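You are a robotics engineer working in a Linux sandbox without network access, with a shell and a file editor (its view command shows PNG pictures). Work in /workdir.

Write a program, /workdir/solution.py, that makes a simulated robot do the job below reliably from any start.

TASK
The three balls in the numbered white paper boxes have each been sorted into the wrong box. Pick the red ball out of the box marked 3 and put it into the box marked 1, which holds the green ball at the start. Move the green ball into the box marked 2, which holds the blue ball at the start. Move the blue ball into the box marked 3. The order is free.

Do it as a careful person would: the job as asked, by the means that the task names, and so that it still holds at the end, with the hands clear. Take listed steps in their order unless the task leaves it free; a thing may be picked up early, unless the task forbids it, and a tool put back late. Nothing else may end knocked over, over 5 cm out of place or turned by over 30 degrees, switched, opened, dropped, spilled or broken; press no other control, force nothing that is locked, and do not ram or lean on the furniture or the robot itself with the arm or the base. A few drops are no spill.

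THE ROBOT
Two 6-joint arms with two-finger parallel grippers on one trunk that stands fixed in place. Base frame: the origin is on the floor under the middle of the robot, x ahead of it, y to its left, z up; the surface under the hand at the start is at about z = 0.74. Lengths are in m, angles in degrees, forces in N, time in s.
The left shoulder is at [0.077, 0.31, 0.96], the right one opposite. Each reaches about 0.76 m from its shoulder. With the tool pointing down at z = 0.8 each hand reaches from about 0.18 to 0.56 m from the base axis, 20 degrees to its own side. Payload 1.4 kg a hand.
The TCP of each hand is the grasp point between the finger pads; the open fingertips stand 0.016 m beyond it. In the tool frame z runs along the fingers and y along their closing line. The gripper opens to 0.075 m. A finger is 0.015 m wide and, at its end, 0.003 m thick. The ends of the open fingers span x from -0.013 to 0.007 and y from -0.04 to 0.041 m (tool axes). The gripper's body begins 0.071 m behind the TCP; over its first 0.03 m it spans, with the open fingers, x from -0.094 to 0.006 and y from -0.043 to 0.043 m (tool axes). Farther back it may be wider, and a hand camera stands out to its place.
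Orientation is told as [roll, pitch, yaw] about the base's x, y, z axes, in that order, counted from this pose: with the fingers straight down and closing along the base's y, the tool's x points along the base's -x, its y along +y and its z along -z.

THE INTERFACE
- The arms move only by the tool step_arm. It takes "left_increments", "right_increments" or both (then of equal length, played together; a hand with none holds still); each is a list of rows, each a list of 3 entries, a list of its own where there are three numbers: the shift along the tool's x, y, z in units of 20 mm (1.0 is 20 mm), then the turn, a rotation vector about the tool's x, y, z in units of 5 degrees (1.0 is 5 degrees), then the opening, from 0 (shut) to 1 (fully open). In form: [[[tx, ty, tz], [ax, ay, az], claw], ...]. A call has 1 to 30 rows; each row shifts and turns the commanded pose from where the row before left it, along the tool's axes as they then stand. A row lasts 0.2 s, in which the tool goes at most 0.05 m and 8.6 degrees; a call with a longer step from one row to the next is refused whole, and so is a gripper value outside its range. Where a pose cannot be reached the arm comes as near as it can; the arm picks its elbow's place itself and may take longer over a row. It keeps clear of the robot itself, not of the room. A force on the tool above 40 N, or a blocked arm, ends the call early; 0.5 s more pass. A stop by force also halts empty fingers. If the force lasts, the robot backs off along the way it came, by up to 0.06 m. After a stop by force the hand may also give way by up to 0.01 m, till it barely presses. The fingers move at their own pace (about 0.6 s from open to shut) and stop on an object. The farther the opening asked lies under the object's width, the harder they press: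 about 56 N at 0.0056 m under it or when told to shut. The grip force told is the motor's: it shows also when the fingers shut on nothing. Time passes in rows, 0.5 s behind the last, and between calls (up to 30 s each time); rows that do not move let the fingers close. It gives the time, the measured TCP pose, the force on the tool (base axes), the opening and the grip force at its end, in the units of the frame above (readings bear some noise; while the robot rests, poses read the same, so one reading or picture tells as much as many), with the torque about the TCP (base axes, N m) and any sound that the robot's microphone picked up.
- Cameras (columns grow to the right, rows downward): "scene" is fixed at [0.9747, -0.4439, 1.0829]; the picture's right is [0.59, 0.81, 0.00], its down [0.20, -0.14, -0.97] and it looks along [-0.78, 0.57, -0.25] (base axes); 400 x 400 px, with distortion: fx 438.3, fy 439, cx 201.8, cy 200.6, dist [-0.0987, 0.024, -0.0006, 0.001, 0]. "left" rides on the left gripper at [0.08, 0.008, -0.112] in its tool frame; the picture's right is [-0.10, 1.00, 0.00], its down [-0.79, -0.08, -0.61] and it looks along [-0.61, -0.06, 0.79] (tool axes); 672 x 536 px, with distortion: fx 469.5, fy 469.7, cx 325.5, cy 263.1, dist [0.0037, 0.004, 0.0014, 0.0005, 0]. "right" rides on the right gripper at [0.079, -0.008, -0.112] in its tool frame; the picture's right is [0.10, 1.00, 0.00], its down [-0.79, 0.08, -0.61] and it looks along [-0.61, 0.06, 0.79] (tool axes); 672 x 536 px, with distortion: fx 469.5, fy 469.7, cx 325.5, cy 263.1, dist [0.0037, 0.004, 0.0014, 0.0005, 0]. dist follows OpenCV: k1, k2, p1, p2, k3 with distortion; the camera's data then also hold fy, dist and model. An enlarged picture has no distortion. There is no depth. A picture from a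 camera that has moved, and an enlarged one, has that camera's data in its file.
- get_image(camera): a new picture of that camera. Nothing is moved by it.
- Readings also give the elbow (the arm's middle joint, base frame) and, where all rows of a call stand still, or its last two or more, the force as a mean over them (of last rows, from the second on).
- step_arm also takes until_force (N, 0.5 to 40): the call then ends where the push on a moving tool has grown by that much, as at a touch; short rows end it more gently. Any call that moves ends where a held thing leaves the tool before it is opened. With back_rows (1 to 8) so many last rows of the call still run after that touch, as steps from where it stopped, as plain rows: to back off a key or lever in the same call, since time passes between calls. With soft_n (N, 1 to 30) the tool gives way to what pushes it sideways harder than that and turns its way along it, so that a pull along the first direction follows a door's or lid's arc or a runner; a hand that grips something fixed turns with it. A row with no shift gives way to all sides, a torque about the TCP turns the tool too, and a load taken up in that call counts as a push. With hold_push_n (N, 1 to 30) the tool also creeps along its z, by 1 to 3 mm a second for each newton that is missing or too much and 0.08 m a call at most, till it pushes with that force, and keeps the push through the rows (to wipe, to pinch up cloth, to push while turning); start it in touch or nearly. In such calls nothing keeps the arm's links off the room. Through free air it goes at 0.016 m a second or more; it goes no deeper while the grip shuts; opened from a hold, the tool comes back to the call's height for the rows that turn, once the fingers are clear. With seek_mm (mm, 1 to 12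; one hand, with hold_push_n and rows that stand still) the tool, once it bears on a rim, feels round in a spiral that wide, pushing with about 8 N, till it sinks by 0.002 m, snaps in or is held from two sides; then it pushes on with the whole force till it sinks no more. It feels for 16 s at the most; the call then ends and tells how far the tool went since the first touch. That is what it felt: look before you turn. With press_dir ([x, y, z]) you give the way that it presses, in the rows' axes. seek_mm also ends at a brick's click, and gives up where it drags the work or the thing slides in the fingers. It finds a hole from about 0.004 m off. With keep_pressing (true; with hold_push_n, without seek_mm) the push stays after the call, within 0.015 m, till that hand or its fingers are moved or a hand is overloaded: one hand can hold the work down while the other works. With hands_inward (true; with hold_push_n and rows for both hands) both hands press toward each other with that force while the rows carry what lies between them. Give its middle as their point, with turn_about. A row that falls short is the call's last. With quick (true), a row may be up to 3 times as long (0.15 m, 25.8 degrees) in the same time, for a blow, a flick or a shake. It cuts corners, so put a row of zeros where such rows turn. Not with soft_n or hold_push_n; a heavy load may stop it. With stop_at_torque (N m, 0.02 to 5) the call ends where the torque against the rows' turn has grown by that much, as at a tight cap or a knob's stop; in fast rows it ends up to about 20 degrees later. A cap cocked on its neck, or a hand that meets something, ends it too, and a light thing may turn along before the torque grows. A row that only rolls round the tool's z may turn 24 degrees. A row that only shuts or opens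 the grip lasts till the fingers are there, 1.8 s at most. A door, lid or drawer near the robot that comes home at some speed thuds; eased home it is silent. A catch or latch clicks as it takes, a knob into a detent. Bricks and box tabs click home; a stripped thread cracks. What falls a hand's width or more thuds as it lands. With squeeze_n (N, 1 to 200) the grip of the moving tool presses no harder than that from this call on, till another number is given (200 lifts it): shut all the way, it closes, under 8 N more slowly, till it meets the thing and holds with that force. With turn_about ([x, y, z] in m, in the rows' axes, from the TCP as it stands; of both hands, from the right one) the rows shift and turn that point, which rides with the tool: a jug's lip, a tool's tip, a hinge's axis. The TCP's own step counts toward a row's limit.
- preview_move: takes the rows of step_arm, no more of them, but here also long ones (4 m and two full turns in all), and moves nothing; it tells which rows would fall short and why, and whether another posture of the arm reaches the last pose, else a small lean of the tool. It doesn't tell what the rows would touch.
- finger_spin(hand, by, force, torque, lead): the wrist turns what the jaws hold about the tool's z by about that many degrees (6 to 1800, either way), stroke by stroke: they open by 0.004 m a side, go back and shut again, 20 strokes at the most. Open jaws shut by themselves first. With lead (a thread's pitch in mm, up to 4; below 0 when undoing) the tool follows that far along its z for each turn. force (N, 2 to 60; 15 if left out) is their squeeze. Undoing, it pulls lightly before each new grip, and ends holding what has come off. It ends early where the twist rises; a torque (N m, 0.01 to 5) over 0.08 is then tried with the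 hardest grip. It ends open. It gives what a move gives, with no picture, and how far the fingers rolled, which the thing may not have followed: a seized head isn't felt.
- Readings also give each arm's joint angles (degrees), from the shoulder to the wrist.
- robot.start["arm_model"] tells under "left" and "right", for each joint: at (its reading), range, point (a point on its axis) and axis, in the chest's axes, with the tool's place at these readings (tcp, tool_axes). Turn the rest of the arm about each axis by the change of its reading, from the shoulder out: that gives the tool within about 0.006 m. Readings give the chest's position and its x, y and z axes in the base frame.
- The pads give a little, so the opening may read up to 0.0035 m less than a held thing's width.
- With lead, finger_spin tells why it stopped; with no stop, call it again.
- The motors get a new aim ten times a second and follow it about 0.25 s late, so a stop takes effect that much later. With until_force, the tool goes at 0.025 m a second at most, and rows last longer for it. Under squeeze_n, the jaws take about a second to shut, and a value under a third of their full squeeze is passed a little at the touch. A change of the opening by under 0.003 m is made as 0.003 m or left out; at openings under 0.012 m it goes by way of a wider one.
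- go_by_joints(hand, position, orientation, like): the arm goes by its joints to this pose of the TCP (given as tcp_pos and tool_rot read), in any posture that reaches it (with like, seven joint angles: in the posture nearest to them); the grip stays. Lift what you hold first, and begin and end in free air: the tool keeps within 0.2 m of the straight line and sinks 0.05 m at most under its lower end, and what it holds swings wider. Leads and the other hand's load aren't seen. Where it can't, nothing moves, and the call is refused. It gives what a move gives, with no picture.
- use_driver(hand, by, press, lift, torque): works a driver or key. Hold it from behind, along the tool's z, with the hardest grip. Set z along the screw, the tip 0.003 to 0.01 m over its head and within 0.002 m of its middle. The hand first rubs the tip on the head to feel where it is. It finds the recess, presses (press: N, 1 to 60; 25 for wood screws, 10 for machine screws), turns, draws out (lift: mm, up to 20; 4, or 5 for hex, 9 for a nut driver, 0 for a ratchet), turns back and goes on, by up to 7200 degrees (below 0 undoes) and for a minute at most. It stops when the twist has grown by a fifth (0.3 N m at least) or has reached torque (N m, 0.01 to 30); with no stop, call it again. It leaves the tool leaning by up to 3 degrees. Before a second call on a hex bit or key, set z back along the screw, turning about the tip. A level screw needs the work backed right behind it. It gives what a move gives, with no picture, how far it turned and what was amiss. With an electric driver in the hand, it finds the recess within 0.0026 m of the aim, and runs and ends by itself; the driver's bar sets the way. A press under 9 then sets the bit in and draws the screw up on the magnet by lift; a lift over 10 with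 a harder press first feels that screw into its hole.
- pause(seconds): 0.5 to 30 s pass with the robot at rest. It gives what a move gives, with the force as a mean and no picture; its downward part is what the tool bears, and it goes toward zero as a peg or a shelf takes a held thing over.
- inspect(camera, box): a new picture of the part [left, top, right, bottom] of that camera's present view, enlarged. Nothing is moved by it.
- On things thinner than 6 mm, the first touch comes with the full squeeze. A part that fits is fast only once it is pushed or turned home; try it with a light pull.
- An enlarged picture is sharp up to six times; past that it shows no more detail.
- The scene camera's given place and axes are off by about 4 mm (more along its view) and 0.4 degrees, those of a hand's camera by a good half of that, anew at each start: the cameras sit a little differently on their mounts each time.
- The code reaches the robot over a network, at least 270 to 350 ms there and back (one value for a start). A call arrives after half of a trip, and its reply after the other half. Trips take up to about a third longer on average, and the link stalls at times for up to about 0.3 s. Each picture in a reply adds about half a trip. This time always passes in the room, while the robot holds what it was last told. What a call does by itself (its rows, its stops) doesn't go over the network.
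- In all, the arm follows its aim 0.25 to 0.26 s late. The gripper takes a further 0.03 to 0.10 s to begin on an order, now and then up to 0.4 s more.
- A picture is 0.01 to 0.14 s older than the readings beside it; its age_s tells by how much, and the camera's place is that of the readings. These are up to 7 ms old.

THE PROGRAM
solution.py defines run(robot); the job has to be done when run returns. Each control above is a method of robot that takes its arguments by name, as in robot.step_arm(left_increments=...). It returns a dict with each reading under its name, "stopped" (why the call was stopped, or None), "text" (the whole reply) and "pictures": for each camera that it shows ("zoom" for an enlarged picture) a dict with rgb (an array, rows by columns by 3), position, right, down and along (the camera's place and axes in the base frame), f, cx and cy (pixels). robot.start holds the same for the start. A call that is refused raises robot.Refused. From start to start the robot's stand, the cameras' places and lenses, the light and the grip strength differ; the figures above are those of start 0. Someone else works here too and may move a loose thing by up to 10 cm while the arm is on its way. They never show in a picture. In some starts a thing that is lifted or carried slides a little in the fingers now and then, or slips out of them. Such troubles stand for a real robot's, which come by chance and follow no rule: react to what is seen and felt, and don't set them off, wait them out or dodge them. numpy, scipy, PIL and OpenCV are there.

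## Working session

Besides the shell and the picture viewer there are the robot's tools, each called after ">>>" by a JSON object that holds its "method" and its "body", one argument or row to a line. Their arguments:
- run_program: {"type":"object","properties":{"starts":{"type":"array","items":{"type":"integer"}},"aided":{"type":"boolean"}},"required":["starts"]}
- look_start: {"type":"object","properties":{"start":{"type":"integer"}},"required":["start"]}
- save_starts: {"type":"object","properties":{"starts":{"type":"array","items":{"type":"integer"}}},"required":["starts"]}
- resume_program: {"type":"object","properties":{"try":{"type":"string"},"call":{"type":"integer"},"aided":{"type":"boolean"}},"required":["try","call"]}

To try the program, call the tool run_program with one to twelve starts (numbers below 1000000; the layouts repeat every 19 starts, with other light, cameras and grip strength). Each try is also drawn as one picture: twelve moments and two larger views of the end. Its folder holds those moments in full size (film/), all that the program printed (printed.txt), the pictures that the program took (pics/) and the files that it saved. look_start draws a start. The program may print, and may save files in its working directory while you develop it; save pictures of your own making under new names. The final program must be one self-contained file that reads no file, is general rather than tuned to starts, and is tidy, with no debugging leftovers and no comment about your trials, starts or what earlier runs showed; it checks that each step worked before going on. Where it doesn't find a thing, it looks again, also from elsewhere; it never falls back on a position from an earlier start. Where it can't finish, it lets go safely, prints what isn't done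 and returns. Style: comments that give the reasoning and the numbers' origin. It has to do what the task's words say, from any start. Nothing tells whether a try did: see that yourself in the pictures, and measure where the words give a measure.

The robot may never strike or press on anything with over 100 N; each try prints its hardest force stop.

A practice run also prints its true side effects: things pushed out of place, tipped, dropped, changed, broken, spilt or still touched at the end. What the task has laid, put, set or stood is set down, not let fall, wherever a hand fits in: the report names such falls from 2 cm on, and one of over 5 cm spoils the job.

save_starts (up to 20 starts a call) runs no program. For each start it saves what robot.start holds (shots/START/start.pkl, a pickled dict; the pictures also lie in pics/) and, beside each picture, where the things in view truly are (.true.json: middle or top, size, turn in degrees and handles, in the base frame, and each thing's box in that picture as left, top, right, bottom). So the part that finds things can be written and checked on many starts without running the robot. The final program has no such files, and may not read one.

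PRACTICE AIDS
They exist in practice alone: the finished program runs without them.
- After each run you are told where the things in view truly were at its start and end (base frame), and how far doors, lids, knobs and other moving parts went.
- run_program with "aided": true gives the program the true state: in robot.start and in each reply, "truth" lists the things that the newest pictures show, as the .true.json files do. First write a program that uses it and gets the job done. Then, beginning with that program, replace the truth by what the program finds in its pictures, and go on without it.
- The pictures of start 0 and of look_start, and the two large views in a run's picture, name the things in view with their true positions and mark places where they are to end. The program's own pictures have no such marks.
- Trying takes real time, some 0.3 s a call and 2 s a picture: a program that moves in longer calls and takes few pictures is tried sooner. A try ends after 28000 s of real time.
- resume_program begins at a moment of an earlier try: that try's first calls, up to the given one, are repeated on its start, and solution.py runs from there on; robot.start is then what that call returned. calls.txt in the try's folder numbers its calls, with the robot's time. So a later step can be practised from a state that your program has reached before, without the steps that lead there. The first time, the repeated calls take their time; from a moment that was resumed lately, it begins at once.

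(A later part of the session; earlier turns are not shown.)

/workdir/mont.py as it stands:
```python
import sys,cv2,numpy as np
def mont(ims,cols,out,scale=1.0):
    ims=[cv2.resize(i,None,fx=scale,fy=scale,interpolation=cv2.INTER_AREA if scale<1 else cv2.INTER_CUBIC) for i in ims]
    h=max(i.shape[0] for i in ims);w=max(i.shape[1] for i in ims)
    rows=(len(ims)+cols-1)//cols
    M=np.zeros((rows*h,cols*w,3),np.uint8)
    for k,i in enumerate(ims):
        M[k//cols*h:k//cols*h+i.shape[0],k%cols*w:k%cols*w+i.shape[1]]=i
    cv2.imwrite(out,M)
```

View /tmp/a.png

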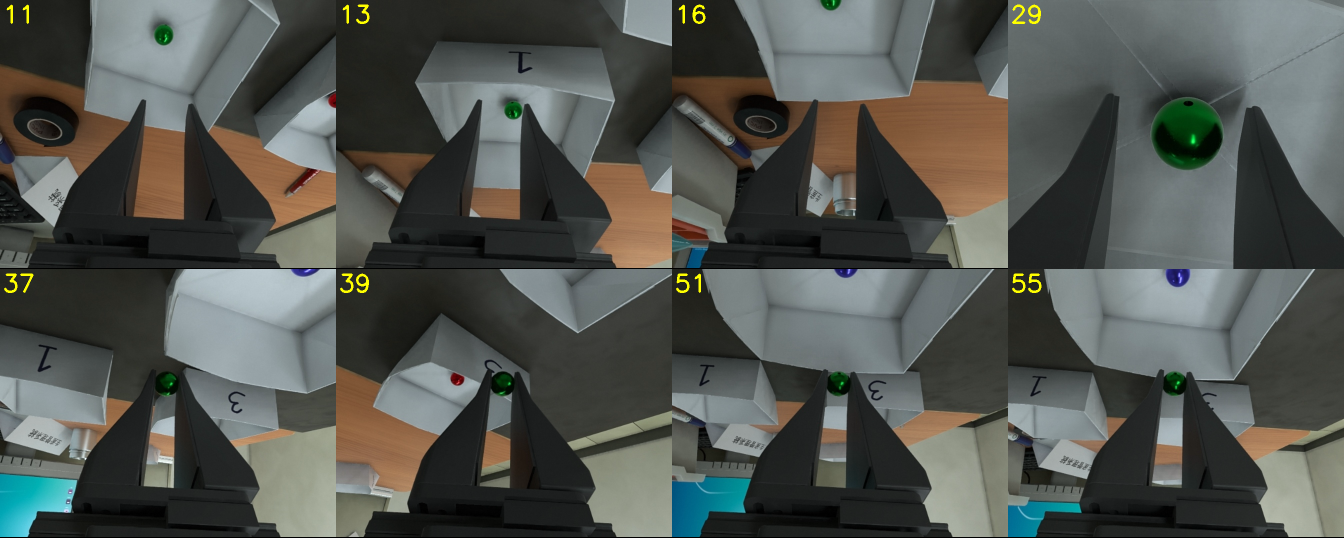

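```bash
cd /workdir && wc -l core.py dev.py && cat core.py
```

```text
  887 core.py
   48 dev.py
  935 total
"""Sort three balls into their numbered paper boxes.

The hand's readings are off by degrees, so everything is aimed through the hand's own
camera: the balls serve as marks to calibrate the arm, the fingertips to calibrate the
camera's mount. The job runs as a loop of look, pick, carry, set down and check, so a
box that was moved or a ball that slipped is only a new state to go on from.
Lengths are in m; angles in radians unless a name or comment says degrees.
"""
import cv2
import numpy as np
from scipy.ndimage import map_coordinates
from scipy.optimize import least_squares
from scipy.spatial.transform import Rotation

# From the task: the box that each ball starts in, and the one it belongs in.
START_BOX = {"green": 1, "blue": 2, "red": 3}
GOAL_BOX = {"green": 2, "blue": 3, "red": 1}

# Sizes of the things. The table's height only fixes the frame: each hand's height over it
# is calibrated from the balls.
TABLE = 0.74
FLOOR = TABLE + 0.002           # inside a box
RIM = TABLE + 0.048             # highest point of a box's wall
BOX_HALF = 0.055                # half side; the paper walls bulge by some 0.004 around it
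BALL_R = 0.0075
BALL_Z = FLOOR + BALL_R

# The finger in the tool frame, from the data sheet and its outline in the cameras: a wedge
# with a straight edge on the camera's side. Rows: z, x of the slanting edge, thickness.
FINGER_EDGE = 0.007
FINGER = np.array([[0.016, -0.006, 0.003], [0.008, -0.013, 0.005], [-0.006, -0.024, 0.009],
                   [-0.028, -0.042, 0.020], [-0.039, -0.054, 0.025], [-0.051, -0.094, 0.027],
                   [-0.100, -0.094, 0.027]])
FULL_OPENING = 0.075
PICK_OPENING = 0.026            # 0.0055 of play on either side of a ball
RELEASE_OPENING = 0.022
SQUEEZE = 20                    # N; ample for a ball of a few grams
HOVER = 0.060                   # over the grasp: the tips then clear a rim by 0.014

UP = np.array([0.0, 0.0, 1.0])
DOWN = np.diag([-1.0, 1.0, -1.0])       # tool axes at roll = pitch = yaw = 0


class Setback(Exception):
    """A step did not work; the job goes on from a fresh look."""


# ---------------------------------------------------------------- geometry

def unit(v):
    return v / np.linalg.norm(v, axis=-1, keepdims=True)


def dot(a, b):
    return (a * b).sum(-1)


def turn(rot, v):
    """Apply matrices to vectors; both may be stacks."""
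    return (rot @ v[..., None])[..., 0]


def tool_axes(degrees):
    """Tool axes for [roll, pitch, yaw] as the robot tells them."""
    return Rotation.from_euler("xyz", degrees, degrees=True).as_matrix() @ DOWN


def angle_between(a, b):
    return np.arccos(np.clip(((a * b).sum((-1, -2)) - 1) / 2, -1, 1))


def grasp_point(rot):
    """Where in the tool frame a ball's middle lies when it and the fingertips share a floor.

    A leaning finger stands on its corner, so the ball is taken nearer to the straight edge:
    that leaves 0.005 or more of pad all round the contact for leans up to 40 degrees.
    """
    sin, cos = -rot[..., 2, 0], -rot[..., 2, 2]
    tip_z, tip_x = FINGER[0, :2]
    lowest = np.maximum(FINGER_EDGE * sin, tip_x * sin) + tip_z * cos
    x = FINGER_EDGE - 0.0095 + 0.007 * np.clip(sin, 0, 0.6)
    return np.stack([x, 0 * x, (lowest - BALL_R - x * sin) / cos], -1)


def finger_outline(opening, levels):
    """The four corners of both fingers' cross-sections at these z: (2, levels, 4, 3)."""
    far, thick = (np.interp(-levels, -FINGER[:, 0], FINGER[:, k]) for k in (1, 2))
    near = np.full_like(far, FINGER_EDGE)
    return np.array([np.stack([np.stack([x, side * (opening / 2 + t), levels], -1)
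                               for x in (near, far) for t in (0 * thick, thick)], 1)
                     for side in (-1, 1)])


class Box:
    def __init__(self, centre, yaw):
        self.centre, self.yaw = np.array(centre), yaw

    def depth(self, points):
        """How far inside the walls the points are, seen from above; outside is negative."""
        c, s = np.cos(self.yaw), np.sin(self.yaw)
        over = abs((points[..., :2] - self.centre) @ np.array([[c, -s], [s, c]])) - BOX_HALF
        return -np.linalg.norm(np.maximum(over, 0), axis=-1) - np.minimum(over.max(-1), 0)

    def spot(self):
        """Where a ball in the middle of the box would be."""
        return np.append(self.centre, BALL_Z)


# ---------------------------------------------------------------- pictures

def camera_axes(pic):
    return np.array([pic["right"], pic["down"], pic["along"]], float).T


def lens(pic):
    matrix = np.array([[pic["f"], 0, pic["cx"]], [0, pic.get("fy", pic["f"]), pic["cy"]], [0, 0, 1.0]])
    return matrix, np.array(pic.get("dist", np.zeros(5)), float)


def pixel_rays(pic, pixels):
    flat = cv2.undistortPoints(np.asarray(pixels, float).reshape(-1, 1, 2), *lens(pic))[:, 0]
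    return unit(np.c_[flat, np.ones(len(flat))])


def to_pixels(pic, points):
    """Pixels of points given in the camera's frame (OpenCV's lens model)."""
    matrix, (k1, k2, p1, p2, _) = lens(pic)
    x, y = (points[..., k] / np.maximum(points[..., 2], 1e-3) for k in (0, 1))
    r2 = np.minimum(x * x + y * y, 2.0)
    radial = 1 + k1 * r2 + k2 * r2 * r2
    u = x * radial + 2 * p1 * x * y + p2 * (r2 + 2 * x * x)
    v = y * radial + 2 * p2 * x * y + p1 * (r2 + 2 * y * y)
    return np.stack([u * matrix[0, 0] + matrix[0, 2], v * matrix[1, 1] + matrix[1, 2]], -1)


def colour_mask(rgb, colour):
    """Pixels in which the ball's channel clearly leads the other two."""
    smooth = cv2.GaussianBlur(rgb.astype(np.float32), (0, 0), 0.8)
    k = "rgb".index(colour[0])
    own = smooth[..., k]
    a, b = (smooth[..., j] for j in range(3) if j != k)
    lead = (own - np.maximum(a, b)) / (own + 12)        # the 12 keeps dark grain out
    # Wood and orange plastic lead in red as well, but less, and with more green than blue.
    mask = (lead > 0.45) & (a - b < 0.15 * own) if colour == "red" else lead > 0.3
    return cv2.morphologyEx(mask.astype(np.uint8), cv2.MORPH_CLOSE, np.ones((3, 3), np.uint8))


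SPOKES = 72


def blob_edge(light, u, v, radius):
    """The steepest step along spokes that cross a blob's rim, to a fraction of a pixel."""
    height, width = light.shape[:2]
    angle = np.linspace(0, 2 * np.pi, SPOKES, endpoint=False)
    span = max(2.5, 0.2 * radius)
    steps = np.arange(max(radius - span, 0.5), radius + span + 1, 0.25)
    x, y = u + np.outer(np.cos(angle), steps), v + np.outer(np.sin(angle), steps)
    profile = np.stack([map_coordinates(light[..., k], [y, x], order=1, mode="nearest")
                        for k in range(3)], -1)
    slope = np.linalg.norm(profile[:, 4:] - profile[:, :-4], axis=-1)
    peak = slope.argmax(1)
    weight = np.clip(slope - 0.6 * slope.max(1, keepdims=True), 0, None)
    weight *= abs(np.arange(slope.shape[1]) - peak[:, None]) < 10
    reach = weight @ steps[2:-2] / np.maximum(weight.sum(1), 1e-9)
    good = ((peak > 0) & (peak < slope.shape[1] - 1)
            & (x[:, -1] > 0) & (x[:, -1] < width - 1) & (y[:, -1] > 0) & (y[:, -1] < height - 1))
    return np.c_[u + np.cos(angle) * reach, v + np.sin(angle) * reach][good]


def fit_cone(rays, tolerance):
    """Axis and half angle of the cone that most rays lie on, and how many do (RANSAC)."""
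    rng = np.random.default_rng(0)
    triples = rays[rng.random((100, len(rays))).argsort(1)[:, :3]]
    axes = unit(np.cross(triples[:, 1] - triples[:, 0], triples[:, 2] - triples[:, 0]) + 1e-15)
    halves = np.arccos(np.clip(dot(axes, triples[:, 0]), -1, 1))
    on_cone = abs(np.arccos(np.clip(axes @ rays.T, -1, 1)) - halves[:, None]) < tolerance
    keep = on_cone[on_cone.sum(1).argmax()]
    for _ in range(3):
        normal = np.linalg.lstsq(rays[keep], np.ones(keep.sum()), rcond=None)[0]
        axis, half = unit(normal), np.arccos(min(1.0, 1 / np.linalg.norm(normal)))
        keep = abs(np.arccos(np.clip(rays @ axis, -1, 1)) - half) < tolerance
        if keep.sum() < 6:
            break
    return axis, half, keep.sum()


def round_blobs(pic, colour):
    """Ball-like blobs as (ray, distance, its uncertainty), in the camera's frame.

    A sphere's outline is a cone of rays; with the radius known, its angle gives the distance.
    """
    # Blur is even in linear light, so that is where the edge keeps its place.
    light = cv2.GaussianBlur((pic["rgb"].astype(np.float32) / 255) ** 2.2, (0, 0), 0.8)
    found = []
    for contour in cv2.findContours(colour_mask(pic["rgb"], colour), cv2.RETR_EXTERNAL,
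                                    cv2.CHAIN_APPROX_NONE)[0]:
        (u, v), radius = cv2.minEnclosingCircle(contour)
        if radius < 2.5 or cv2.contourArea(cv2.convexHull(contour)) < 0.55 * np.pi * radius ** 2:
            continue
        edge = blob_edge(light, u, v, radius)
        if len(edge) < SPOKES / 2:
            continue
        ray, half, count = fit_cone(pixel_rays(pic, edge), max(0.5, 0.015 * radius) / pic["f"])
        if count < SPOKES / 2 or not 0.7 < half * pic["f"] / radius < 1.4:
            continue
        # The glossy rim mirrors its surroundings: the edge shows 0.15 px and 0.7 % too far in.
        distance = BALL_R / np.sin(1.007 * half + 0.15 / pic["f"]) * 1.014
        found.append((ray, distance, distance * (0.004 + 0.25 / radius) * (SPOKES / count) ** 3))
    return found


def find_fingertip(pic, guess):
    """The apex of a dark finger within 24 px of the guess, if it stands on a light ground."""
    half, fine = 24, 4
    patch = cv2.getRectSubPix(pic["rgb"].max(2).astype(np.float32), (2 * half + 1,) * 2,
                              tuple(map(float, guess)))
    patch = cv2.resize(cv2.GaussianBlur(patch, (0, 0), 0.6), None, fx=fine, fy=fine,
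                       interpolation=cv2.INTER_CUBIC)
    dark, ground = np.percentile(patch, [2, 50])
    if ground < 1.8 * dark + 25:
        return None
    _, labels, stats, _ = cv2.connectedComponentsWithStats((patch < (dark + ground) / 2).astype(np.uint8))
    finger = labels == 1 + stats[1:, cv2.CC_STAT_AREA].argmax()
    top = np.flatnonzero(finger.any(1))[0]
    if top == 0 or top + 8 * fine >= len(finger) or not finger[-1].any():
        return None
    # A tip 0.003 thick is some 9 px wide from the camera and widens downward.
    narrow, wide = (finger[top + k * fine].sum() / fine for k in (3, 8))
    if not (4 < narrow < 13 and 7 < wide < 18):
        return None
    column = np.nonzero(finger[top + 2 * fine:top + 6 * fine])[1].mean()
    return guess + np.array([column + 0.5, top]) / fine - 0.5 - half


class View:
    """A hand camera's picture, kept with the tool's reading so that it follows the calibration."""

    def __init__(self, hand, pic):
        self.hand, self.pic, self.opening = hand, pic, hand.opening
        self.read_rot = camera_axes(pic) @ hand.camera_rot.T
        self.read_pos = np.array(pic["position"]) - self.read_rot @ hand.told_mount

    def camera(self):
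        pos, rot = self.hand.corrected(self.read_pos, self.read_rot)
        return pos + rot @ self.hand.mount, rot @ self.hand.camera_rot

    def pixels(self, points):
        origin, axes = self.camera()
        return to_pixels(self.pic, (points - origin) @ axes)

    def tool_pixels(self, points):
        return to_pixels(self.pic, (points - self.hand.mount) @ self.hand.camera_rot)

    def unhidden(self):
        """Mask of the picture without the gripper."""
        mask = np.ones(self.pic["rgb"].shape[:2], np.uint8)
        for finger in self.tool_pixels(finger_outline(self.opening, FINGER[:-1, 0])):
            for pair in zip(finger, finger[1:]):
                cv2.fillConvexPoly(mask, cv2.convexHull(np.vstack(pair).astype(np.int32)), 0)
        body = self.tool_pixels(np.array([FINGER_EDGE, 0, FINGER[-2, 0]]))
        mask[int(body[1]):] = 0
        return cv2.erode(mask, np.ones((15, 15), np.uint8))


class Sighting:
    """One ball in one view."""

    def __init__(self, view, ray, distance, spread):
        self.view, self.ray, self.distance, self.spread = view, ray, distance, spread

    def by_size(self):
        origin, axes = self.view.camera()
        return origin + self.distance * axes @ self.ray

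    def on_floor(self):
        origin, axes = self.view.camera()
        ray = axes @ self.ray
        return origin + ray * (BALL_Z - origin[2]) / min(ray[2], -0.05)

    def place(self):
        """A close, enlarged view measures the distance better than the calibrated floor does."""
        return self.by_size() if self.spread < 0.0025 else self.on_floor()


def find_boxes(view, middle):
    """Boxes within 0.3 of a point, as (Box, share of it that is in view).

    A floor point belongs to a box only if the picture is white over it at every height of the
    wall. That map of footprints is matched with a square at all turns.
    """
    cell, cells = 0.002, 150
    rgb = cv2.GaussianBlur(view.pic["rgb"].astype(np.float32), (0, 0), 1.0)
    white = 2 * rgb.min(2) - rgb.max(2)                 # bright, less the colourfulness
    seen = view.unhidden()
    # Walls in shade have about half the brightness of a lit box floor, the mat a quarter.
    white = np.clip((white / max(np.percentile(white[seen > 0], 98), 60) - 0.3) / 0.25, 0, 1)
    ticks = np.arange(-cells, cells + 1) * cell
    grid = np.stack(np.meshgrid(middle[0] + ticks, middle[1] + ticks, indexing="ij"), -1)
    foot, known = np.ones(grid.shape[:2], np.float32), np.ones(grid.shape[:2], bool)
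    for z in (TABLE, TABLE + 0.023, TABLE + 0.046):
        at = view.pixels(np.dstack([grid, np.full(grid.shape[:2], z)])).astype(np.float32)
        visible = cv2.remap(seen, at, None, cv2.INTER_NEAREST) > 0
        foot = np.where(visible, np.minimum(foot, cv2.remap(white, at, None, cv2.INTER_LINEAR)), foot)
        known &= visible
    # One dark sample rules a point out; white with a hidden sample tells nothing.
    vote = np.where(known, 2 * foot - 1, np.minimum(2 * foot - 1, 0)).astype(np.float32)
    known = (known | (vote < -0.5)).astype(np.float32)

    band = 0.008
    size = int((BOX_HALF * 1.42 + band) / cell) + 1
    patch = grid[cells - size:cells + size + 1, cells - size:cells + size + 1] - middle[:2]
    yaws = np.radians(np.arange(-45, 45, 3))
    kernels = []
    for yaw in yaws:
        depth = Box((0, 0), yaw).depth(patch)
        edge = np.where(abs(depth) < band, np.sin(np.pi * depth / band), 0)
        inside = depth > band
        kernels.append((0.75 * edge / abs(edge).sum() + 0.25 * inside / inside.sum()).astype(np.float32))
    scores = np.array([cv2.filter2D(vote, -1, k, borderType=cv2.BORDER_CONSTANT) for k in kernels])
    best, found = scores.max(0), []
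    for _ in range(len(GOAL_BOX)):
        i, j = np.unravel_index(best.argmax(), best.shape)
        k = scores[:, i, j].argmax()
        share = cv2.filter2D(known, -1, abs(kernels[k]), borderType=cv2.BORDER_CONSTANT)[i, j]
        if share > 0.5 and best[i, j] > 0.45 * share:
            found.append((Box(grid[i, j], yaws[k]), share, best[i, j]))
< truncated lines 331-586 >
...e tool's
                # error before calibration, and rules out caps, pens and a ball in the hand.
                misfit = np.linalg.norm(seen.by_size() - seen.on_floor())
                if misfit < 0.15 * seen.distance + min(seen.spread, 0.05 * seen.distance):
                    away = np.linalg.norm(seen.on_floor() - self.last_place.get(colour, seen.on_floor()))
                    fits.append((misfit + seen.spread + 0.2 * away, seen))
            if fits:
                self.balls[colour] = seen = min(fits, key=lambda fit: fit[0])[1]
                self.first_seen.setdefault(colour, seen)
                hand.tracks[colour].append(seen)
                colours.append(colour)
        if colours:
            hand.calibrate_joints()
        for colour in colours:
            self.last_place[colour] = self.balls[colour].place()
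        return colours

    def read_boxes(self, view, middle):
        """Take in the boxes in a view; returns their numbers.

        A box is moved by 0.1 at most and is wider than that, so it stays nearer to its own old
        place than to any other box.
        """
        numbers = []
        for box, share, _ in find_boxes(view, middle):
            gaps = {n: np.linalg.norm(old.centre - box.centre) for n, old in self.boxes.items()}
            number = min(gaps, key=gaps.get)
            if number in numbers or gaps[number] > 0.13:
                continue
            if share > 0.7 or gaps[number] > 0.012 or np.linalg.norm(box.centre - middle[:2]) < 0.04:
                self.boxes[number] = box
            numbers.append(number)
        return numbers

    def look(self, middle):
        view = self.hand.picture()
        return self.read_balls(view), self.read_boxes(view, middle)

    def go_look(self, point, swing=0.0):
        """Move to where a point is in good view; False if there is no such pose."""
        pose = self.hand.viewpoint(point, swing)
        if pose is not None:
            self.hand.travel(*pose)
        return pose is not None

    def search_points(self, around):
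        """Table points in rings 0.15 apart, which is about what one view covers."""
        rings = [(0.0, 1), (0.15, 6), (0.30, 12)]
        points = [around[:2] + radius * np.array([np.cos(a), np.sin(a)])
                  for radius, count in rings for a in np.arange(count) * 2 * np.pi / count]
        return [np.append(p, BALL_Z) for p in points if p[0] > 0.2]

    def find_ball(self, colour):
        """Look where the ball was last, from three sides, and then all around."""
        if colour in self.last_place:
            around = self.last_place[colour]
        elif self.last_place:
            around = np.mean(list(self.last_place.values()), axis=0)
        else:
            around = np.array([0.45, 0.0, BALL_Z])      # the middle of what both arms reach
        self.balls.pop(colour, None)
        sides = [(box.spot(), swing) for swing in (0, 60, -60) for box in self.boxes.values()
                 if np.linalg.norm(box.centre - around[:2]) < 0.15]
        rings = [(point, 0) for point in self.search_points(around)]
        for point, swing in rings[:1] + sides + rings[1:]:
            if self.go_look(point, swing):
                view = self.hand.picture()
                self.read_balls(view)
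                if self.boxes:
                    self.read_boxes(view, point)
                if colour in self.balls:
                    return
        raise Setback(f"the {colour} ball is nowhere in view")

    def find_box(self, number):
        for point in self.search_points(self.boxes[number].spot())[:7]:
            if self.go_look(point) and number in self.look(point)[1]:
                return
        raise Setback(f"box {number} is nowhere in view")

    def survey(self):
        """See each ball from near by, which calibrates the arm, and name the boxes by their balls."""
        views = {}
        for colour in sorted(GOAL_BOX, key=lambda c: c not in self.balls):
            if colour not in self.balls:
                self.find_ball(colour)
            if self.go_look(self.last_place[colour]):
                views[colour] = self.hand.picture()
                if colour in self.read_balls(views[colour]):
                    self.read_balls(self.hand.picture(around=self.last_place[colour]))
        if self.boxes:
            for colour, view in views.items():
                self.read_boxes(view, self.last_place[colour])
            return
        found = [item for colour, view in views.items() for item in find_boxes(view, self.last_place[colour])]
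        distinct = []
        for box, _, _ in sorted(found, key=lambda item: -item[1]):
            if all(np.linalg.norm(box.centre - other.centre) > 1.8 * BOX_HALF for other in distinct):
                distinct.append(box)
        boxes = {}
        for colour, number in START_BOX.items():
            first = self.first_seen[colour].place()
            box = max(distinct, key=lambda b: b.depth(first), default=None)
            if box is None or box.depth(first) < -0.06 or box in boxes.values():
                raise Setback(f"the box of the {colour} ball is not in view")
            boxes[number] = box
        self.boxes = boxes

    def box_of(self, colour):
        """The number of the box that a ball was last seen in, or None."""
        if colour in self.balls:
            for number, box in self.boxes.items():
                if box.depth(self.last_place[colour]) > 0:
                    return number
        return None

    # -- planning

    def in_sight(self, hand, spot, pos, rots):
        """Whether the camera sees a ball at spot over the walls, for stacks of tool poses."""
        lens_pos = pos + rots @ hand.mount
        sight = np.einsum("nij,ni->nj", rots, spot - lens_pos) @ hand.camera_rot
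        clear = abs(sight[:, 1]) < 0.5 * sight[:, 2]        # the picture ends at 0.56
        # Where the line of sight comes down to the rims it has to be over the ball's own box.
        crossing = spot + (lens_pos - spot) * ((RIM + 0.002 - spot[2]) / (lens_pos[:, 2:] - spot[2]))
        for box in self.boxes.values():
            clear &= (box.depth(crossing) > 0) == (box.depth(spot) > 0)
        return clear

    def plan(self, hand, colour, spot, opening):
        """The best tool orientation for fingers round a ball at spot: (merit, position, axes).

        Merit is the room between the hand and all walls and other balls, of which 0.012 is
        enough, less a little for straying from the easiest posture. The hand widens upward and
        comes straight down, so its last pose is its tightest.
        """
        rots, yaw, lean = hand.orientations(spot, np.arange(-100, 101, 10), np.arange(-8, 45, 2))
        pos = spot - turn(rots, grasp_point(rots))
        ok = hand.reaches(pos, rots) & hand.reaches(pos + HOVER * UP, rots)
        if not ok.any():
            return -np.inf, None, None
        pos, rots, yaw, lean = pos[ok], rots[ok], yaw[ok], lean[ok]
        fingers = finger_outline(opening, np.arange(FINGER[0, 0], -0.07, -0.005)).reshape(-1, 3)
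        fingers = pos[:, None] + fingers @ np.swapaxes(rots, 1, 2)
        # The camera's housing is a cube of about 0.024 behind the lens.
        housing = pos + rots @ (hand.mount - 0.014 * hand.camera_rot[:, 2])
        room = housing[:, 2] - 0.017 - TABLE
        for box in self.boxes.values():
            side = 1 if box.depth(spot) > 0 else -1
            room = np.minimum(room, np.maximum(side * box.depth(fingers), fingers[..., 2] - RIM).min(1))
            room = np.minimum(room, np.maximum(abs(box.depth(housing)), housing[:, 2] - RIM) - 0.017)
        for other in self.balls:
            if other != colour:
                local = np.einsum("nij,ni->nj", rots, self.last_place[other] - pos)
                far, thick = (np.interp(-local[:, 2], -FINGER[:, 0], FINGER[:, k]) for k in (1, 2))
                gap_x = np.maximum(local[:, 0] - FINGER_EDGE, 0.77 * (far - local[:, 0]))
                gap_y = abs(local[:, 1]) - opening / 2 - thick
                room = np.minimum(room, np.hypot(np.maximum(gap_x, 0), np.maximum(gap_y, 0)) - BALL_R)
        # 0.001 of room is worth 10 degrees of lean or 30 of yaw.
        merit = np.minimum(room, 0.012) - 1e-4 * abs(lean - 10) - 3.3e-5 * abs(yaw)
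        if opening == PICK_OPENING:
            merit -= 0.006 * ~self.in_sight(hand, spot, pos + HOVER * UP, rots)
        best = merit.argmax()
        return merit[best], pos[best], rots[best]

    def plan_put(self, hand, colour, number):
        """As plan, for the best spot in a box: its middle, or else 0.03 clear of a ball there."""
        box = self.boxes[number]
        others = [self.last_place[c] for c in self.balls if c != colour and self.box_of(c) == number]
        plans = []
        for radius, count in ((0.0, 1), (0.012, 8), (0.026, 16)):
            for a in box.yaw + np.arange(count) * 2 * np.pi / count:
                spot = box.spot() + radius * np.array([np.cos(a), np.sin(a), 0])
                gap = min([np.linalg.norm(spot - other) for other in others] + [0.03])
                if gap > 0.02:
                    merit, pos, rot = self.plan(hand, colour, spot, RELEASE_OPENING)
                    plans.append((merit - 0.1 * radius - 0.5 * (0.03 - gap), pos, rot))
            if plans and max(p[0] for p in plans) > 0.008:
                break
        return max(plans, key=lambda p: p[0], default=(-np.inf, None, None))

    def choose(self, colours):
        """The next move as (hand, colour, box): into an empty box if there is one."""
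        moves = []
        for colour in colours:
            goal = GOAL_BOX[colour]
            taken = any(self.box_of(other) == goal for other in GOAL_BOX)
            for hand in self.hands:
                pick = self.plan(hand, colour, self.last_place[colour], PICK_OPENING)[0]
                put = self.plan_put(hand, colour, goal)[0] if np.isfinite(pick) else -np.inf
                # Sharing a box is easiest where the arm has most freedom, near the robot.
                crowding = taken * (0.02 + 0.1 * np.linalg.norm(self.boxes[goal].centre))
                moves.append((min(pick, put) - crowding - 0.008 * (hand is not self.hand), hand, colour, goal))
        merit, hand, colour, goal = max(moves, key=lambda m: m[0])
        if np.isfinite(merit):
            return hand, colour, goal
        raise Setback("no arm reaches both a ball and its box")

    # -- acting

    def take_over(self, hand):
        for other in self.hands:
            if other is not hand:
                other.park()
        self.hand = hand
        self.survey()

    def pick(self, colour):
        hand = self.hand
        hand.grip = PICK_OPENING
        # From over the rim, till a look finds the ball and its box where the plan had them.
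        for _ in range(5):
            spot = self.last_place[colour]
            _, pos, rot = self.plan(hand, colour, spot, PICK_OPENING)
            if pos is None:
                raise Setback(f"the {colour} ball is out of reach")
            hand.travel(pos + HOVER * UP, rot)
            if colour not in self.look(spot)[0]:
                self.find_ball(colour)
                continue
            _, _, new_rot = self.plan(hand, colour, self.last_place[colour], PICK_OPENING)
            if (np.linalg.norm(self.last_place[colour] - spot) < 0.008 and new_rot is not None
                    and angle_between(rot, new_rot) < np.radians(25)):
                break
        else:
            raise Setback(f"no steady view of the {colour} ball")

        # Down in stages, each aimed by an enlarged view as long as the wall leaves one.
        for height in (0.025, 0.006):
            spot = self.last_place[colour]
            self.read_balls(hand.picture(around=spot))
            if np.linalg.norm(self.last_place[colour] - spot) > 0.008:
                raise Setback(f"the {colour} ball has moved")
            pos = self.last_place[colour] - rot @ grasp_point(rot)
            miss = hand.settle(pos + height * UP, rot, 0.0012 + 0.04 * height, step=0.01)
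            if miss > 0.005:
                raise Setback(f"something is in the way to the {colour} ball")
        spot = self.last_place[colour]
        self.read_balls(hand.picture(around=spot))
        pos = self.last_place[colour] - rot @ grasp_point(rot)
        hand.settle(pos, rot, 0.001, tries=3, step=0.004)
        del self.balls[colour]
        hand.set_grip(0.0)
        if not hand.holds_ball():
            raise Setback(f"the fingers missed the {colour} ball")
        hand.rise()
        if not hand.holds_ball():
            raise Setback(f"the {colour} ball slipped out")

    def put(self, colour, number):
        hand = self.hand
        for _ in range(5):
            centre = self.boxes[number].spot()
            _, pos, rot = self.plan_put(hand, colour, number)
            if pos is None:
                raise Setback(f"box {number} is out of reach")
            hand.travel(pos + HOVER * UP, rot, step=0.02)
            if number not in self.look(centre)[1]:
                self.find_box(number)
            elif np.linalg.norm(self.boxes[number].spot() - centre) < 0.008:
                break
        else:
            raise Setback(f"no steady view of box {number}")
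        pos = pos + self.boxes[number].spot() - centre
        hand.settle(pos + 0.035 * UP, rot, 0.003, tries=3, step=0.01)
        hand.settle(pos + 0.006 * UP, rot, 0.003, tries=3, step=0.01)
        hand.settle(pos - 0.001 * UP, rot, 0.0015, tries=2, step=0.004)
        if not hand.holds_ball():
            raise Setback(f"the {colour} ball slipped out")
        self.last_place[colour] = pos + rot @ grasp_point(rot)
        hand.set_grip(RELEASE_OPENING)
        hand.rise()
        self.look(centre)

    def unsorted(self):
        return [colour for colour in GOAL_BOX if self.box_of(colour) != GOAL_BOX[colour]]

    def work(self):
        for hand in self.hands:
            view = View(hand, self.robot.start["pictures"][hand.side])
            hand.calibrate_mount(view)
            self.read_balls(view)
        self.take_over(max(self.hands, key=lambda h: sum(map(len, h.tracks.values()))))
        for _ in range(10):
            try:
                for colour in GOAL_BOX:
                    if colour not in self.balls:
                        self.find_ball(colour)
                if not self.unsorted():
                    break
                hand, colour, number = self.choose(self.unsorted())
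                if hand is not self.hand:
                    self.take_over(hand)
                self.pick(colour)
                self.put(colour, number)
            except Setback as setback:
                print(setback)
                if not self.hand.holds_ball():
                    self.hand.set_grip(PICK_OPENING)
                self.hand.rise()
        self.hand.park()
        print("not done:", self.unsorted())


def run(robot):
    Job(robot).work()
```

```bash
cd /workdir && cat dev.py build.sh show.py && ls runs && ls
```

```text
# ================= development only
import pickle, time as _time, traceback as _tb
np.set_printoptions(precision=1, suppress=True, linewidth=200)
_LOG = open("dev.txt", "w"); _ST = {"n": 0, "t": 0, "truth": {}}; _REC = []
def _log(*a): print("[%d %.1f]" % (_ST["n"], _ST["t"]), *a, file=_LOG, flush=True)
class _Rob:
    def __init__(s, r): s.r = r; s.start = r.start; s.Refused = r.Refused
    def __getattr__(s, name):
        f = getattr(s.r, name)
        def g(**k):
            r = f(**k); _ST["n"] += 1; _ST["t"] = r.get("time", _ST["t"]); _ST["last"] = r
            if r.get("pictures") and "truth" in r:
                _log("   truth", [(t["name"][0], t["centre"]) + ((t["yaw"] + 90,) if t["name"] != "ball" else ()) for t in r["truth"] if t["name"] in ("ball", "paper box")])
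            if r.get("stopped") or "sound" in r.get("text", ""): _log("STOP/SOUND", r.get("stopped"), [l for l in r["text"].split("\n") if "sound" in l])
            return r
        return g
def _wrap(cls, name, after):
    f = getattr(cls, name)
    def g(self, *a, **k):
        out = f(self, *a, **k); after(self, out, *a, **k); return out
    setattr(cls, name, g)
def _rpy(R): return Rotation.from_matrix(R @ DOWN).as_euler("xyz", degrees=True)
_wrap(Hand, "move", lambda h, o, pos, rot, *a, **k: _log("move", h.side[0], pos * 1e3, _rpy(rot), "miss", (h.pose()[0] - pos) * 1e3, "F", _ST["last"][h.side + "_force"], "w %.1f" % (h.opening * 1e3)))
_wrap(Hand, "set_grip", lambda h, o, w: _log("grip", w, "w %.1f" % (h.opening * 1e3), "f", _ST["last"][h.side + "_finger_force"], "pos", h.pose()[0] * 1e3, "F", _ST["last"][h.side + "_force"]))
_wrap(Job, "read_balls", lambda j, o, v: _log("balls", [(c, str(j.balls[c].by_size() * 1e3), str(j.balls[c].on_floor()[:2] * 1e3), round(j.balls[c].spread * 1e3, 1)) for c in o], "err", np.degrees(v.hand.errors[:5]), v.hand.errors[5:] * 1e3, "mount", (v.hand.mount - v.hand.told_mount) * 1e3, len(v.hand.tip_rays)))
_fb = find_boxes
def find_boxes(view, middle):
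    o = _fb(view, middle); _log("boxes", [(str(b[0].centre * 1e3), round(np.degrees(b[0].yaw))) + tuple(round(float(x), 2) for x in b[1:]) for b in o]); return o
_wrap(Job, "choose", lambda j, o, *a: _log("CHOOSE", o[0].side, o[1:]))
_wrap(Job, "plan_put", lambda j, o, *a: _log("plan_put", a[0].side, a[1:], "%.1f" % (o[0] * 1e3)))
_vi = View.__init__
def _vinit(self, hand, pic):
    _vi(self, hand, pic); _REC.append(dict(n=_ST["n"], side=hand.side, opening=hand.opening, errors=hand.errors.copy(), mount=hand.mount.copy(), pic={k: v for k, v in pic.items() if k != "rgb"}, png=cv2.imencode(".jpg", pic["rgb"], [1, 97])[1]))
View.__init__ = _vinit
_print = print
def print(*a, **k):
    if "file" not in k: _log("PRINT", *a)
    _print(*a, **k)
_run = run
def run(robot):
    t0 = _time.process_time()
    try: _run(_Rob(robot))
    except Exception: _log(_tb.format_exc()); raise
    finally:
        _log("cpu", _time.process_time() - t0)
        st = dict(robot.start); pickle.dump((st, _REC), open("rec.pkl", "wb"))
#!/bin/bash
cd /workdir; cat core.py dev.py $1 > solution.py; python3 -m py_compile solution.py
import pickle,sys,numpy as np,cv2
from mont import mont
def load(run):
    st,rec=pickle.load(open(f'runs/{run}/rec.pkl','rb'))
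    for r in rec: r['pic']['rgb']=cv2.imdecode(r['png'],1)
    return st,rec
if __name__=='__main__':
    st,rec=load(sys.argv[1]);ns=[int(a) for a in sys.argv[4:]];ims=[]
    for r in rec:
        if r['n'] in ns or not ns:
            i=r['pic']['rgb'][:,:,::-1].copy();cv2.putText(i,str(r['n']),(5,45),0,1.6,(0,255,255),3);ims.append(i)
    mont(ims,int(sys.argv[2]),'/tmp/a.png',float(sys.argv[3]))
002_start6
003_start0
003_start1
003_start18
003_start2
003_start3
003_start5
004_start1
004_start2
__pycache__
an0.py
an1.py
an2.py
an3.py
an4.py
base_dev.py
build.sh
core.py
dev.py
mont.py
pics
runs
shots
show.py
solution.py
start0
t1.py
t2.py
t3.py
vis.py
```

```bash
cd /workdir && sed -n 328,592p core.py
```

```text
    return found


# ---------------------------------------------------------------- an arm

class Hand:
    """One arm: its true pose from its readings, its reach and its moves."""

    def __init__(self, robot, side):
        self.robot, self.side = robot, side
        self.note(robot.start)
        self.grip = self.opening                        # the opening last asked for
        self.home = self.read_pos, self.read_rot

        model = robot.start["arm_model"][side]
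        chest, chest_axes = np.array(robot.start["chest position"]), np.array(robot.start["chest axes"])
        points = chest + np.array(model["point"]) @ chest_axes
        axes = np.array(model["axis"]) @ chest_axes
        base, shoulder, _, elbow, wrist, side_joint, roll_joint = points
        # The last two axes meet in one point, a short link beyond the first wrist joint.
        cross = roll_joint + axes[6] * dot(side_joint - roll_joint, axes[6])
        self.base = np.append(base[:2], shoulder[2])
        self.shoulder_out = np.linalg.norm(shoulder - self.base)
        self.links = [np.linalg.norm(a - b) for a, b in ((shoulder, elbow), (elbow, wrist), (wrist, cross))]
        self.cross = (cross - chest - np.array(model["tcp"]) @ chest_axes) @ self.read_rot

        pic = robot.start["pictures"][side]
        self.camera_rot = self.read_rot.T @ camera_axes(pic)
        self.told_mount = (np.array(pic["position"]) - self.read_pos) @ self.read_rot
        self.mount = self.told_mount
        self.tip_rays = []
        self.errors = np.zeros(8)                       # joints 2 to 6, then a shift
        self.tracks = {colour: [] for colour in GOAL_BOX}

    def note(self, reply):
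        self.read_pos = np.array(reply[self.side + "_tcp_pos"])
        self.read_rot = tool_axes(reply[self.side + "_tool_rot"])
        self.opening = reply[self.side + "_gripper_width"]

    # -- kinematics

    def skeleton(self, pos, rot):
        """Points and axes of joints 2 to 6 for tool poses, with the elbow up."""
        upper, fore, short = self.links
        cross, along = pos + rot @ self.cross, rot[..., 2]
        out = unit((cross - self.base) * [1, 1, 0])
        normal = np.cross(UP, out)
        last = unit(along - normal * dot(along, normal)[..., None])
        shoulder, wrist = self.base + self.shoulder_out * out, cross - short * last
        span = np.linalg.norm(wrist - shoulder, axis=-1, keepdims=True)
        line = (wrist - shoulder) / span
        foot = (upper ** 2 - fore ** 2 + span ** 2) / (2 * span)
        elbow = shoulder + foot * line + np.sqrt(np.maximum(upper ** 2 - foot ** 2, 0)) * np.cross(line, normal)
        return [shoulder, elbow, wrist, cross, cross], [normal, normal, normal, np.cross(normal, last), along]

    def correction(self, pos, rot, errors):
        """The turn and shift that take a read pose to the true one, if joints are off by errors."""
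        total, shift = np.eye(3), errors[5:]
        for point, axis, angle in zip(*self.skeleton(pos, rot), errors):
            step = Rotation.from_rotvec(axis * angle).as_matrix()
            total, shift = total @ step, shift + turn(total, point - turn(step, point))
        return total, shift

    def corrected(self, pos, rot, errors=None):
        total, shift = self.correction(pos, rot, self.errors if errors is None else errors)
        return turn(total, pos) + shift, total @ rot

    def reading_for(self, pos, rot):
        """What the arm reads when the tool truly has this pose."""
        read = pos, rot
        for _ in range(3):
            total, shift = self.correction(*read, self.errors)
            back = np.swapaxes(total, -1, -2)
            read = turn(back, pos - shift), back @ rot
        return read

    def pose(self):
        return self.corrected(self.read_pos, self.read_rot)

    def reaches(self, pos, rot):
        """Whether poses are in reach, with room left for corrections."""
        pos, rot = self.reading_for(pos, rot)
        (shoulder, elbow, wrist, cross, _), axes = self.skeleton(pos, rot)
        span = np.linalg.norm(wrist - shoulder, axis=-1)
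        # The first wrist joint goes to 88 degrees, counted from a forearm kinked by 14; the
        # roll goes to 118, counted from the camera facing the shoulder.
        bend = dot(unit(wrist - elbow), unit(cross - wrist))
        roll = dot(rot[..., 1], axes[0])
        return ((span < sum(self.links[:2]) - 0.012) & (span > 0.17) & (cross[..., 0] > 0.2)
                & (bend > np.cos(np.radians(98))) & (roll > np.cos(np.radians(108))))

    # -- calibration

    def calibrate_mount(self, view):
        """Shift the camera in the tool frame till the fingertips are where it sees them."""
        for side in (-1, 1):
            tip = np.array([FINGER_EDGE, side * (view.opening / 2 + 0.0017), FINGER[0, 0]])
            pixel = find_fingertip(view.pic, view.tool_pixels(tip))
            if pixel is not None:
                self.tip_rays.append((tip, self.camera_rot @ pixel_rays(view.pic, pixel)[0]))
        if not self.tip_rays:
            return
        tips, rays = map(np.array, zip(*self.tip_rays))

        def misses(mount):
            # A tip is found to 0.0003; the data sheet puts the mount within 0.0025.
            return np.r_[np.cross(tips - mount, rays).ravel() / 0.0003, (mount - self.told_mount) / 0.0025]
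        self.mount = least_squares(misses, self.mount, loss="soft_l1", x_scale=0.001).x

    def calibrate_joints(self):
        """Find the joint errors with which all balls lie on the floor and stay where they are.

        Sightings are only compared with the next one of the same ball, so a ball that has moved
        costs a single outlier, which the robust loss sets aside.
        """
        seen = [s for track in self.tracks.values() for s in track]
        if not seen:
            return
        follows = np.array([k > 0 for track in self.tracks.values() for k in range(len(track))])[1:]
        read = np.array([s.view.read_pos for s in seen]), np.array([s.view.read_rot for s in seen])
        rays = np.array([self.camera_rot @ s.ray for s in seen])
        distance, spread = np.array([(s.distance, s.spread) for s in seen]).T
        slack = 0.001 + 0.004 * distance                # play that the model leaves out

        def misses(errors):
            pos, rot = self.corrected(*read, errors)
            origin, ray = pos + rot @ self.mount, turn(rot, rays)
            length = (BALL_Z - origin[:, 2]) / np.minimum(ray[:, 2], -0.05)
            place = (origin + ray * length[:, None])[:, :2]
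            drift = np.diff(place, axis=0) / np.hypot(slack[1:], slack[:-1])[:, None]
            return np.r_[(length - distance) / np.hypot(spread, slack), drift[follows].ravel(),
                         errors[:5] / np.radians([1.5, 1.5, 5, 5, 5]),
                         (self.corrected(*self.home, errors)[0] - self.home[0]) / 0.02]
        for loss in ("soft_l1", "cauchy"):
            self.errors = least_squares(misses, self.errors, loss=loss, f_scale=1.5, x_scale=0.01).x

    # -- motion

    def play(self, rows, **options):
        for first in range(0, len(rows), 30):
            reply = self.robot.step_arm(**{self.side + "_increments": rows[first:first + 30]}, **options)
            self.note(reply)
            if reply["stopped"]:
                raise Setback(f"the {self.side} arm stopped: {reply['stopped']}")

    def move(self, pos, rot, step=0.03):
        """Go straight to a true pose, by at most step and 6 degrees a row.

        The rows cover the gap from the present reading, so the command keeps whatever lead the
        soft joints need, and a repeat takes up what is left.
        """
        read_pos, read_rot = self.reading_for(pos, rot)
        way, twist = read_pos - self.read_pos, Rotation.from_matrix(self.read_rot.T @ read_rot).as_rotvec()
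        count = int(max(np.linalg.norm(way) / step, np.linalg.norm(twist) / np.radians(6))) + 1
        rows = []
        for k in range(count):
            axes = self.read_rot @ Rotation.from_rotvec(twist * k / count).as_matrix()
            rows.append([(way @ axes / count / 0.02).tolist(), (np.degrees(twist) / count / 5).tolist(),
                         float(np.clip(self.grip / FULL_OPENING, 0, 1))])
        self.play(rows)

    def settle(self, pos, rot, tolerance, tries=6, step=0.03):
        """Repeat a move till joint friction is overcome; returns the distance left."""
        for _ in range(tries):
            self.move(pos, rot, step)
            miss = np.linalg.norm(self.pose()[0] - pos)
            if miss < tolerance:
                break
        return miss

        self.grip = opening
        self.play([[[0, 0, 0], [0, 0, 0], opening / FULL_OPENING]], squeeze_n=SQUEEZE)

    def holds_ball(self):
        # The pads give, so a held ball reads up to 0.0035 under its width.
        return self.grip == 0 and 2 * BALL_R - 0.005 < self.opening < 2 * BALL_R + 0.003

    def rise(self):
        """Straight up till the tips are over the rims."""
        pos, rot = self.pose()
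        height = BALL_Z + HOVER - (rot @ grasp_point(rot))[2]
        if pos[2] < height - 0.005:
            self.settle(np.append(pos[:2], height), rot, 0.005, tries=3, step=0.015)

    def travel(self, pos, rot, step=0.03):
        self.rise()
        self.move(pos, rot, step)

    def picture(self, around=None):
        """A new view: whole, or enlarged three times around a point."""
        if around is None:
            view = View(self, self.robot.get_image(camera=self.side)["pictures"][self.side])
            self.calibrate_mount(view)
            return view
        pic, (pos, rot) = self.robot.start["pictures"][self.side], self.pose()
        size = np.array(pic["rgb"].shape[1::-1])
        middle = to_pixels(pic, ((around - pos) @ rot - self.mount) @ self.camera_rot)
        corner = np.clip(middle - size / 6, 0, size - size // 3).astype(int)
        box = np.r_[corner, corner + size // 3].tolist()
        return View(self, self.robot.inspect(camera=self.side, box=box)["pictures"]["zoom"])

    def orientations(self, point, yaws, leans):
        """Tool axes with a level closing line; yaws (degrees) count from the arm's direction."""
        azimuth = np.degrees(np.arctan2(*(point - self.base)[1::-1]))
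        yaw, lean = (a.ravel() for a in np.meshgrid(yaws, leans))
        return tool_axes(np.c_[0 * yaw, -lean, azimuth + yaw]), yaw, lean

    def viewpoint(self, point, swing=0.0):
        """A pose that shows a point from about 0.3 away, in the part of the picture over the fingers."""
        rots, yaw, lean = self.orientations(point, swing + np.arange(-30, 31, 15), np.arange(0, 41, 5))
        sight = unit(self.camera_rot @ [0, -0.32, 1])
        for distance in (0.32, 0.27, 0.38, 0.46, 0.56):
            pos = point - rots @ (self.mount + distance * sight)
            cost = np.where(self.reaches(pos, rots) & (pos[:, 2] > RIM + 0.06),
                            abs(lean - 5) + abs(yaw - swing) / 2, np.inf)
            if np.isfinite(cost.min()):
                return pos[cost.argmin()], rots[cost.argmin()]
        return None

    def park(self):
        """Out to its own side, high over the table and out of the other arm's way."""
        outward = np.sign(self.base[1])
        if self.pose()[0][1] * outward < abs(self.base[1]):
            pos, rot = self.pose()
            high = self.base[2] + 0.02
            if pos[2] < high - 0.05:
                self.rise()
                pos, rot = self.pose()
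                self.move(np.append(pos[:2] + 0.06 * unit(self.base[:2] - pos[:2]), high - 0.03), rot)
            self.move(np.append(self.base[:2] + [0.22, 0.03 * outward], high), DOWN)


# ---------------------------------------------------------------- the job

class Job:
    def __init__(self, robot):
        self.robot = robot
        self.hands = [Hand(robot, side) for side in ("right", "left")]
        self.hand = None
        self.balls = {}             # colour: latest Sighting; missing while held or lost
        self.last_place = {}        # colour: where it was last seen or let go of
        self.first_seen = {}        # colour: first Sighting, which tells the boxes apart
        self.boxes = {}             # number: Box

    # -- seeing

    def read_balls(self, view):
        """Take in the balls that lie on the table in a view; returns their colours."""
        hand, colours = view.hand, []
        for colour in GOAL_BOX:
            fits = []
            for blob in round_blobs(view.pic, colour):
                seen = Sighting(view, *blob)
                # Of the right size for its place on the table: 15 % allows for the tool's
                # error before calibration, and rules out caps, pens and a ball in the hand.
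                misfit = np.linalg.norm(seen.by_size() - seen.on_floor())
                if misfit < 0.15 * seen.distance + min(seen.spread, 0.05 * seen.distance):
                    away = np.linalg.norm(seen.on_floor() - self.last_place.get(colour, seen.on_floor()))
                    fits.append((misfit + seen.spread + 0.2 * away, seen))
            if fits:
                self.balls[colour] = seen = min(fits, key=lambda fit: fit[0])[1]
                self.first_seen.setdefault(colour, seen)
                hand.tracks[colour].append(seen)
                colours.append(colour)
```

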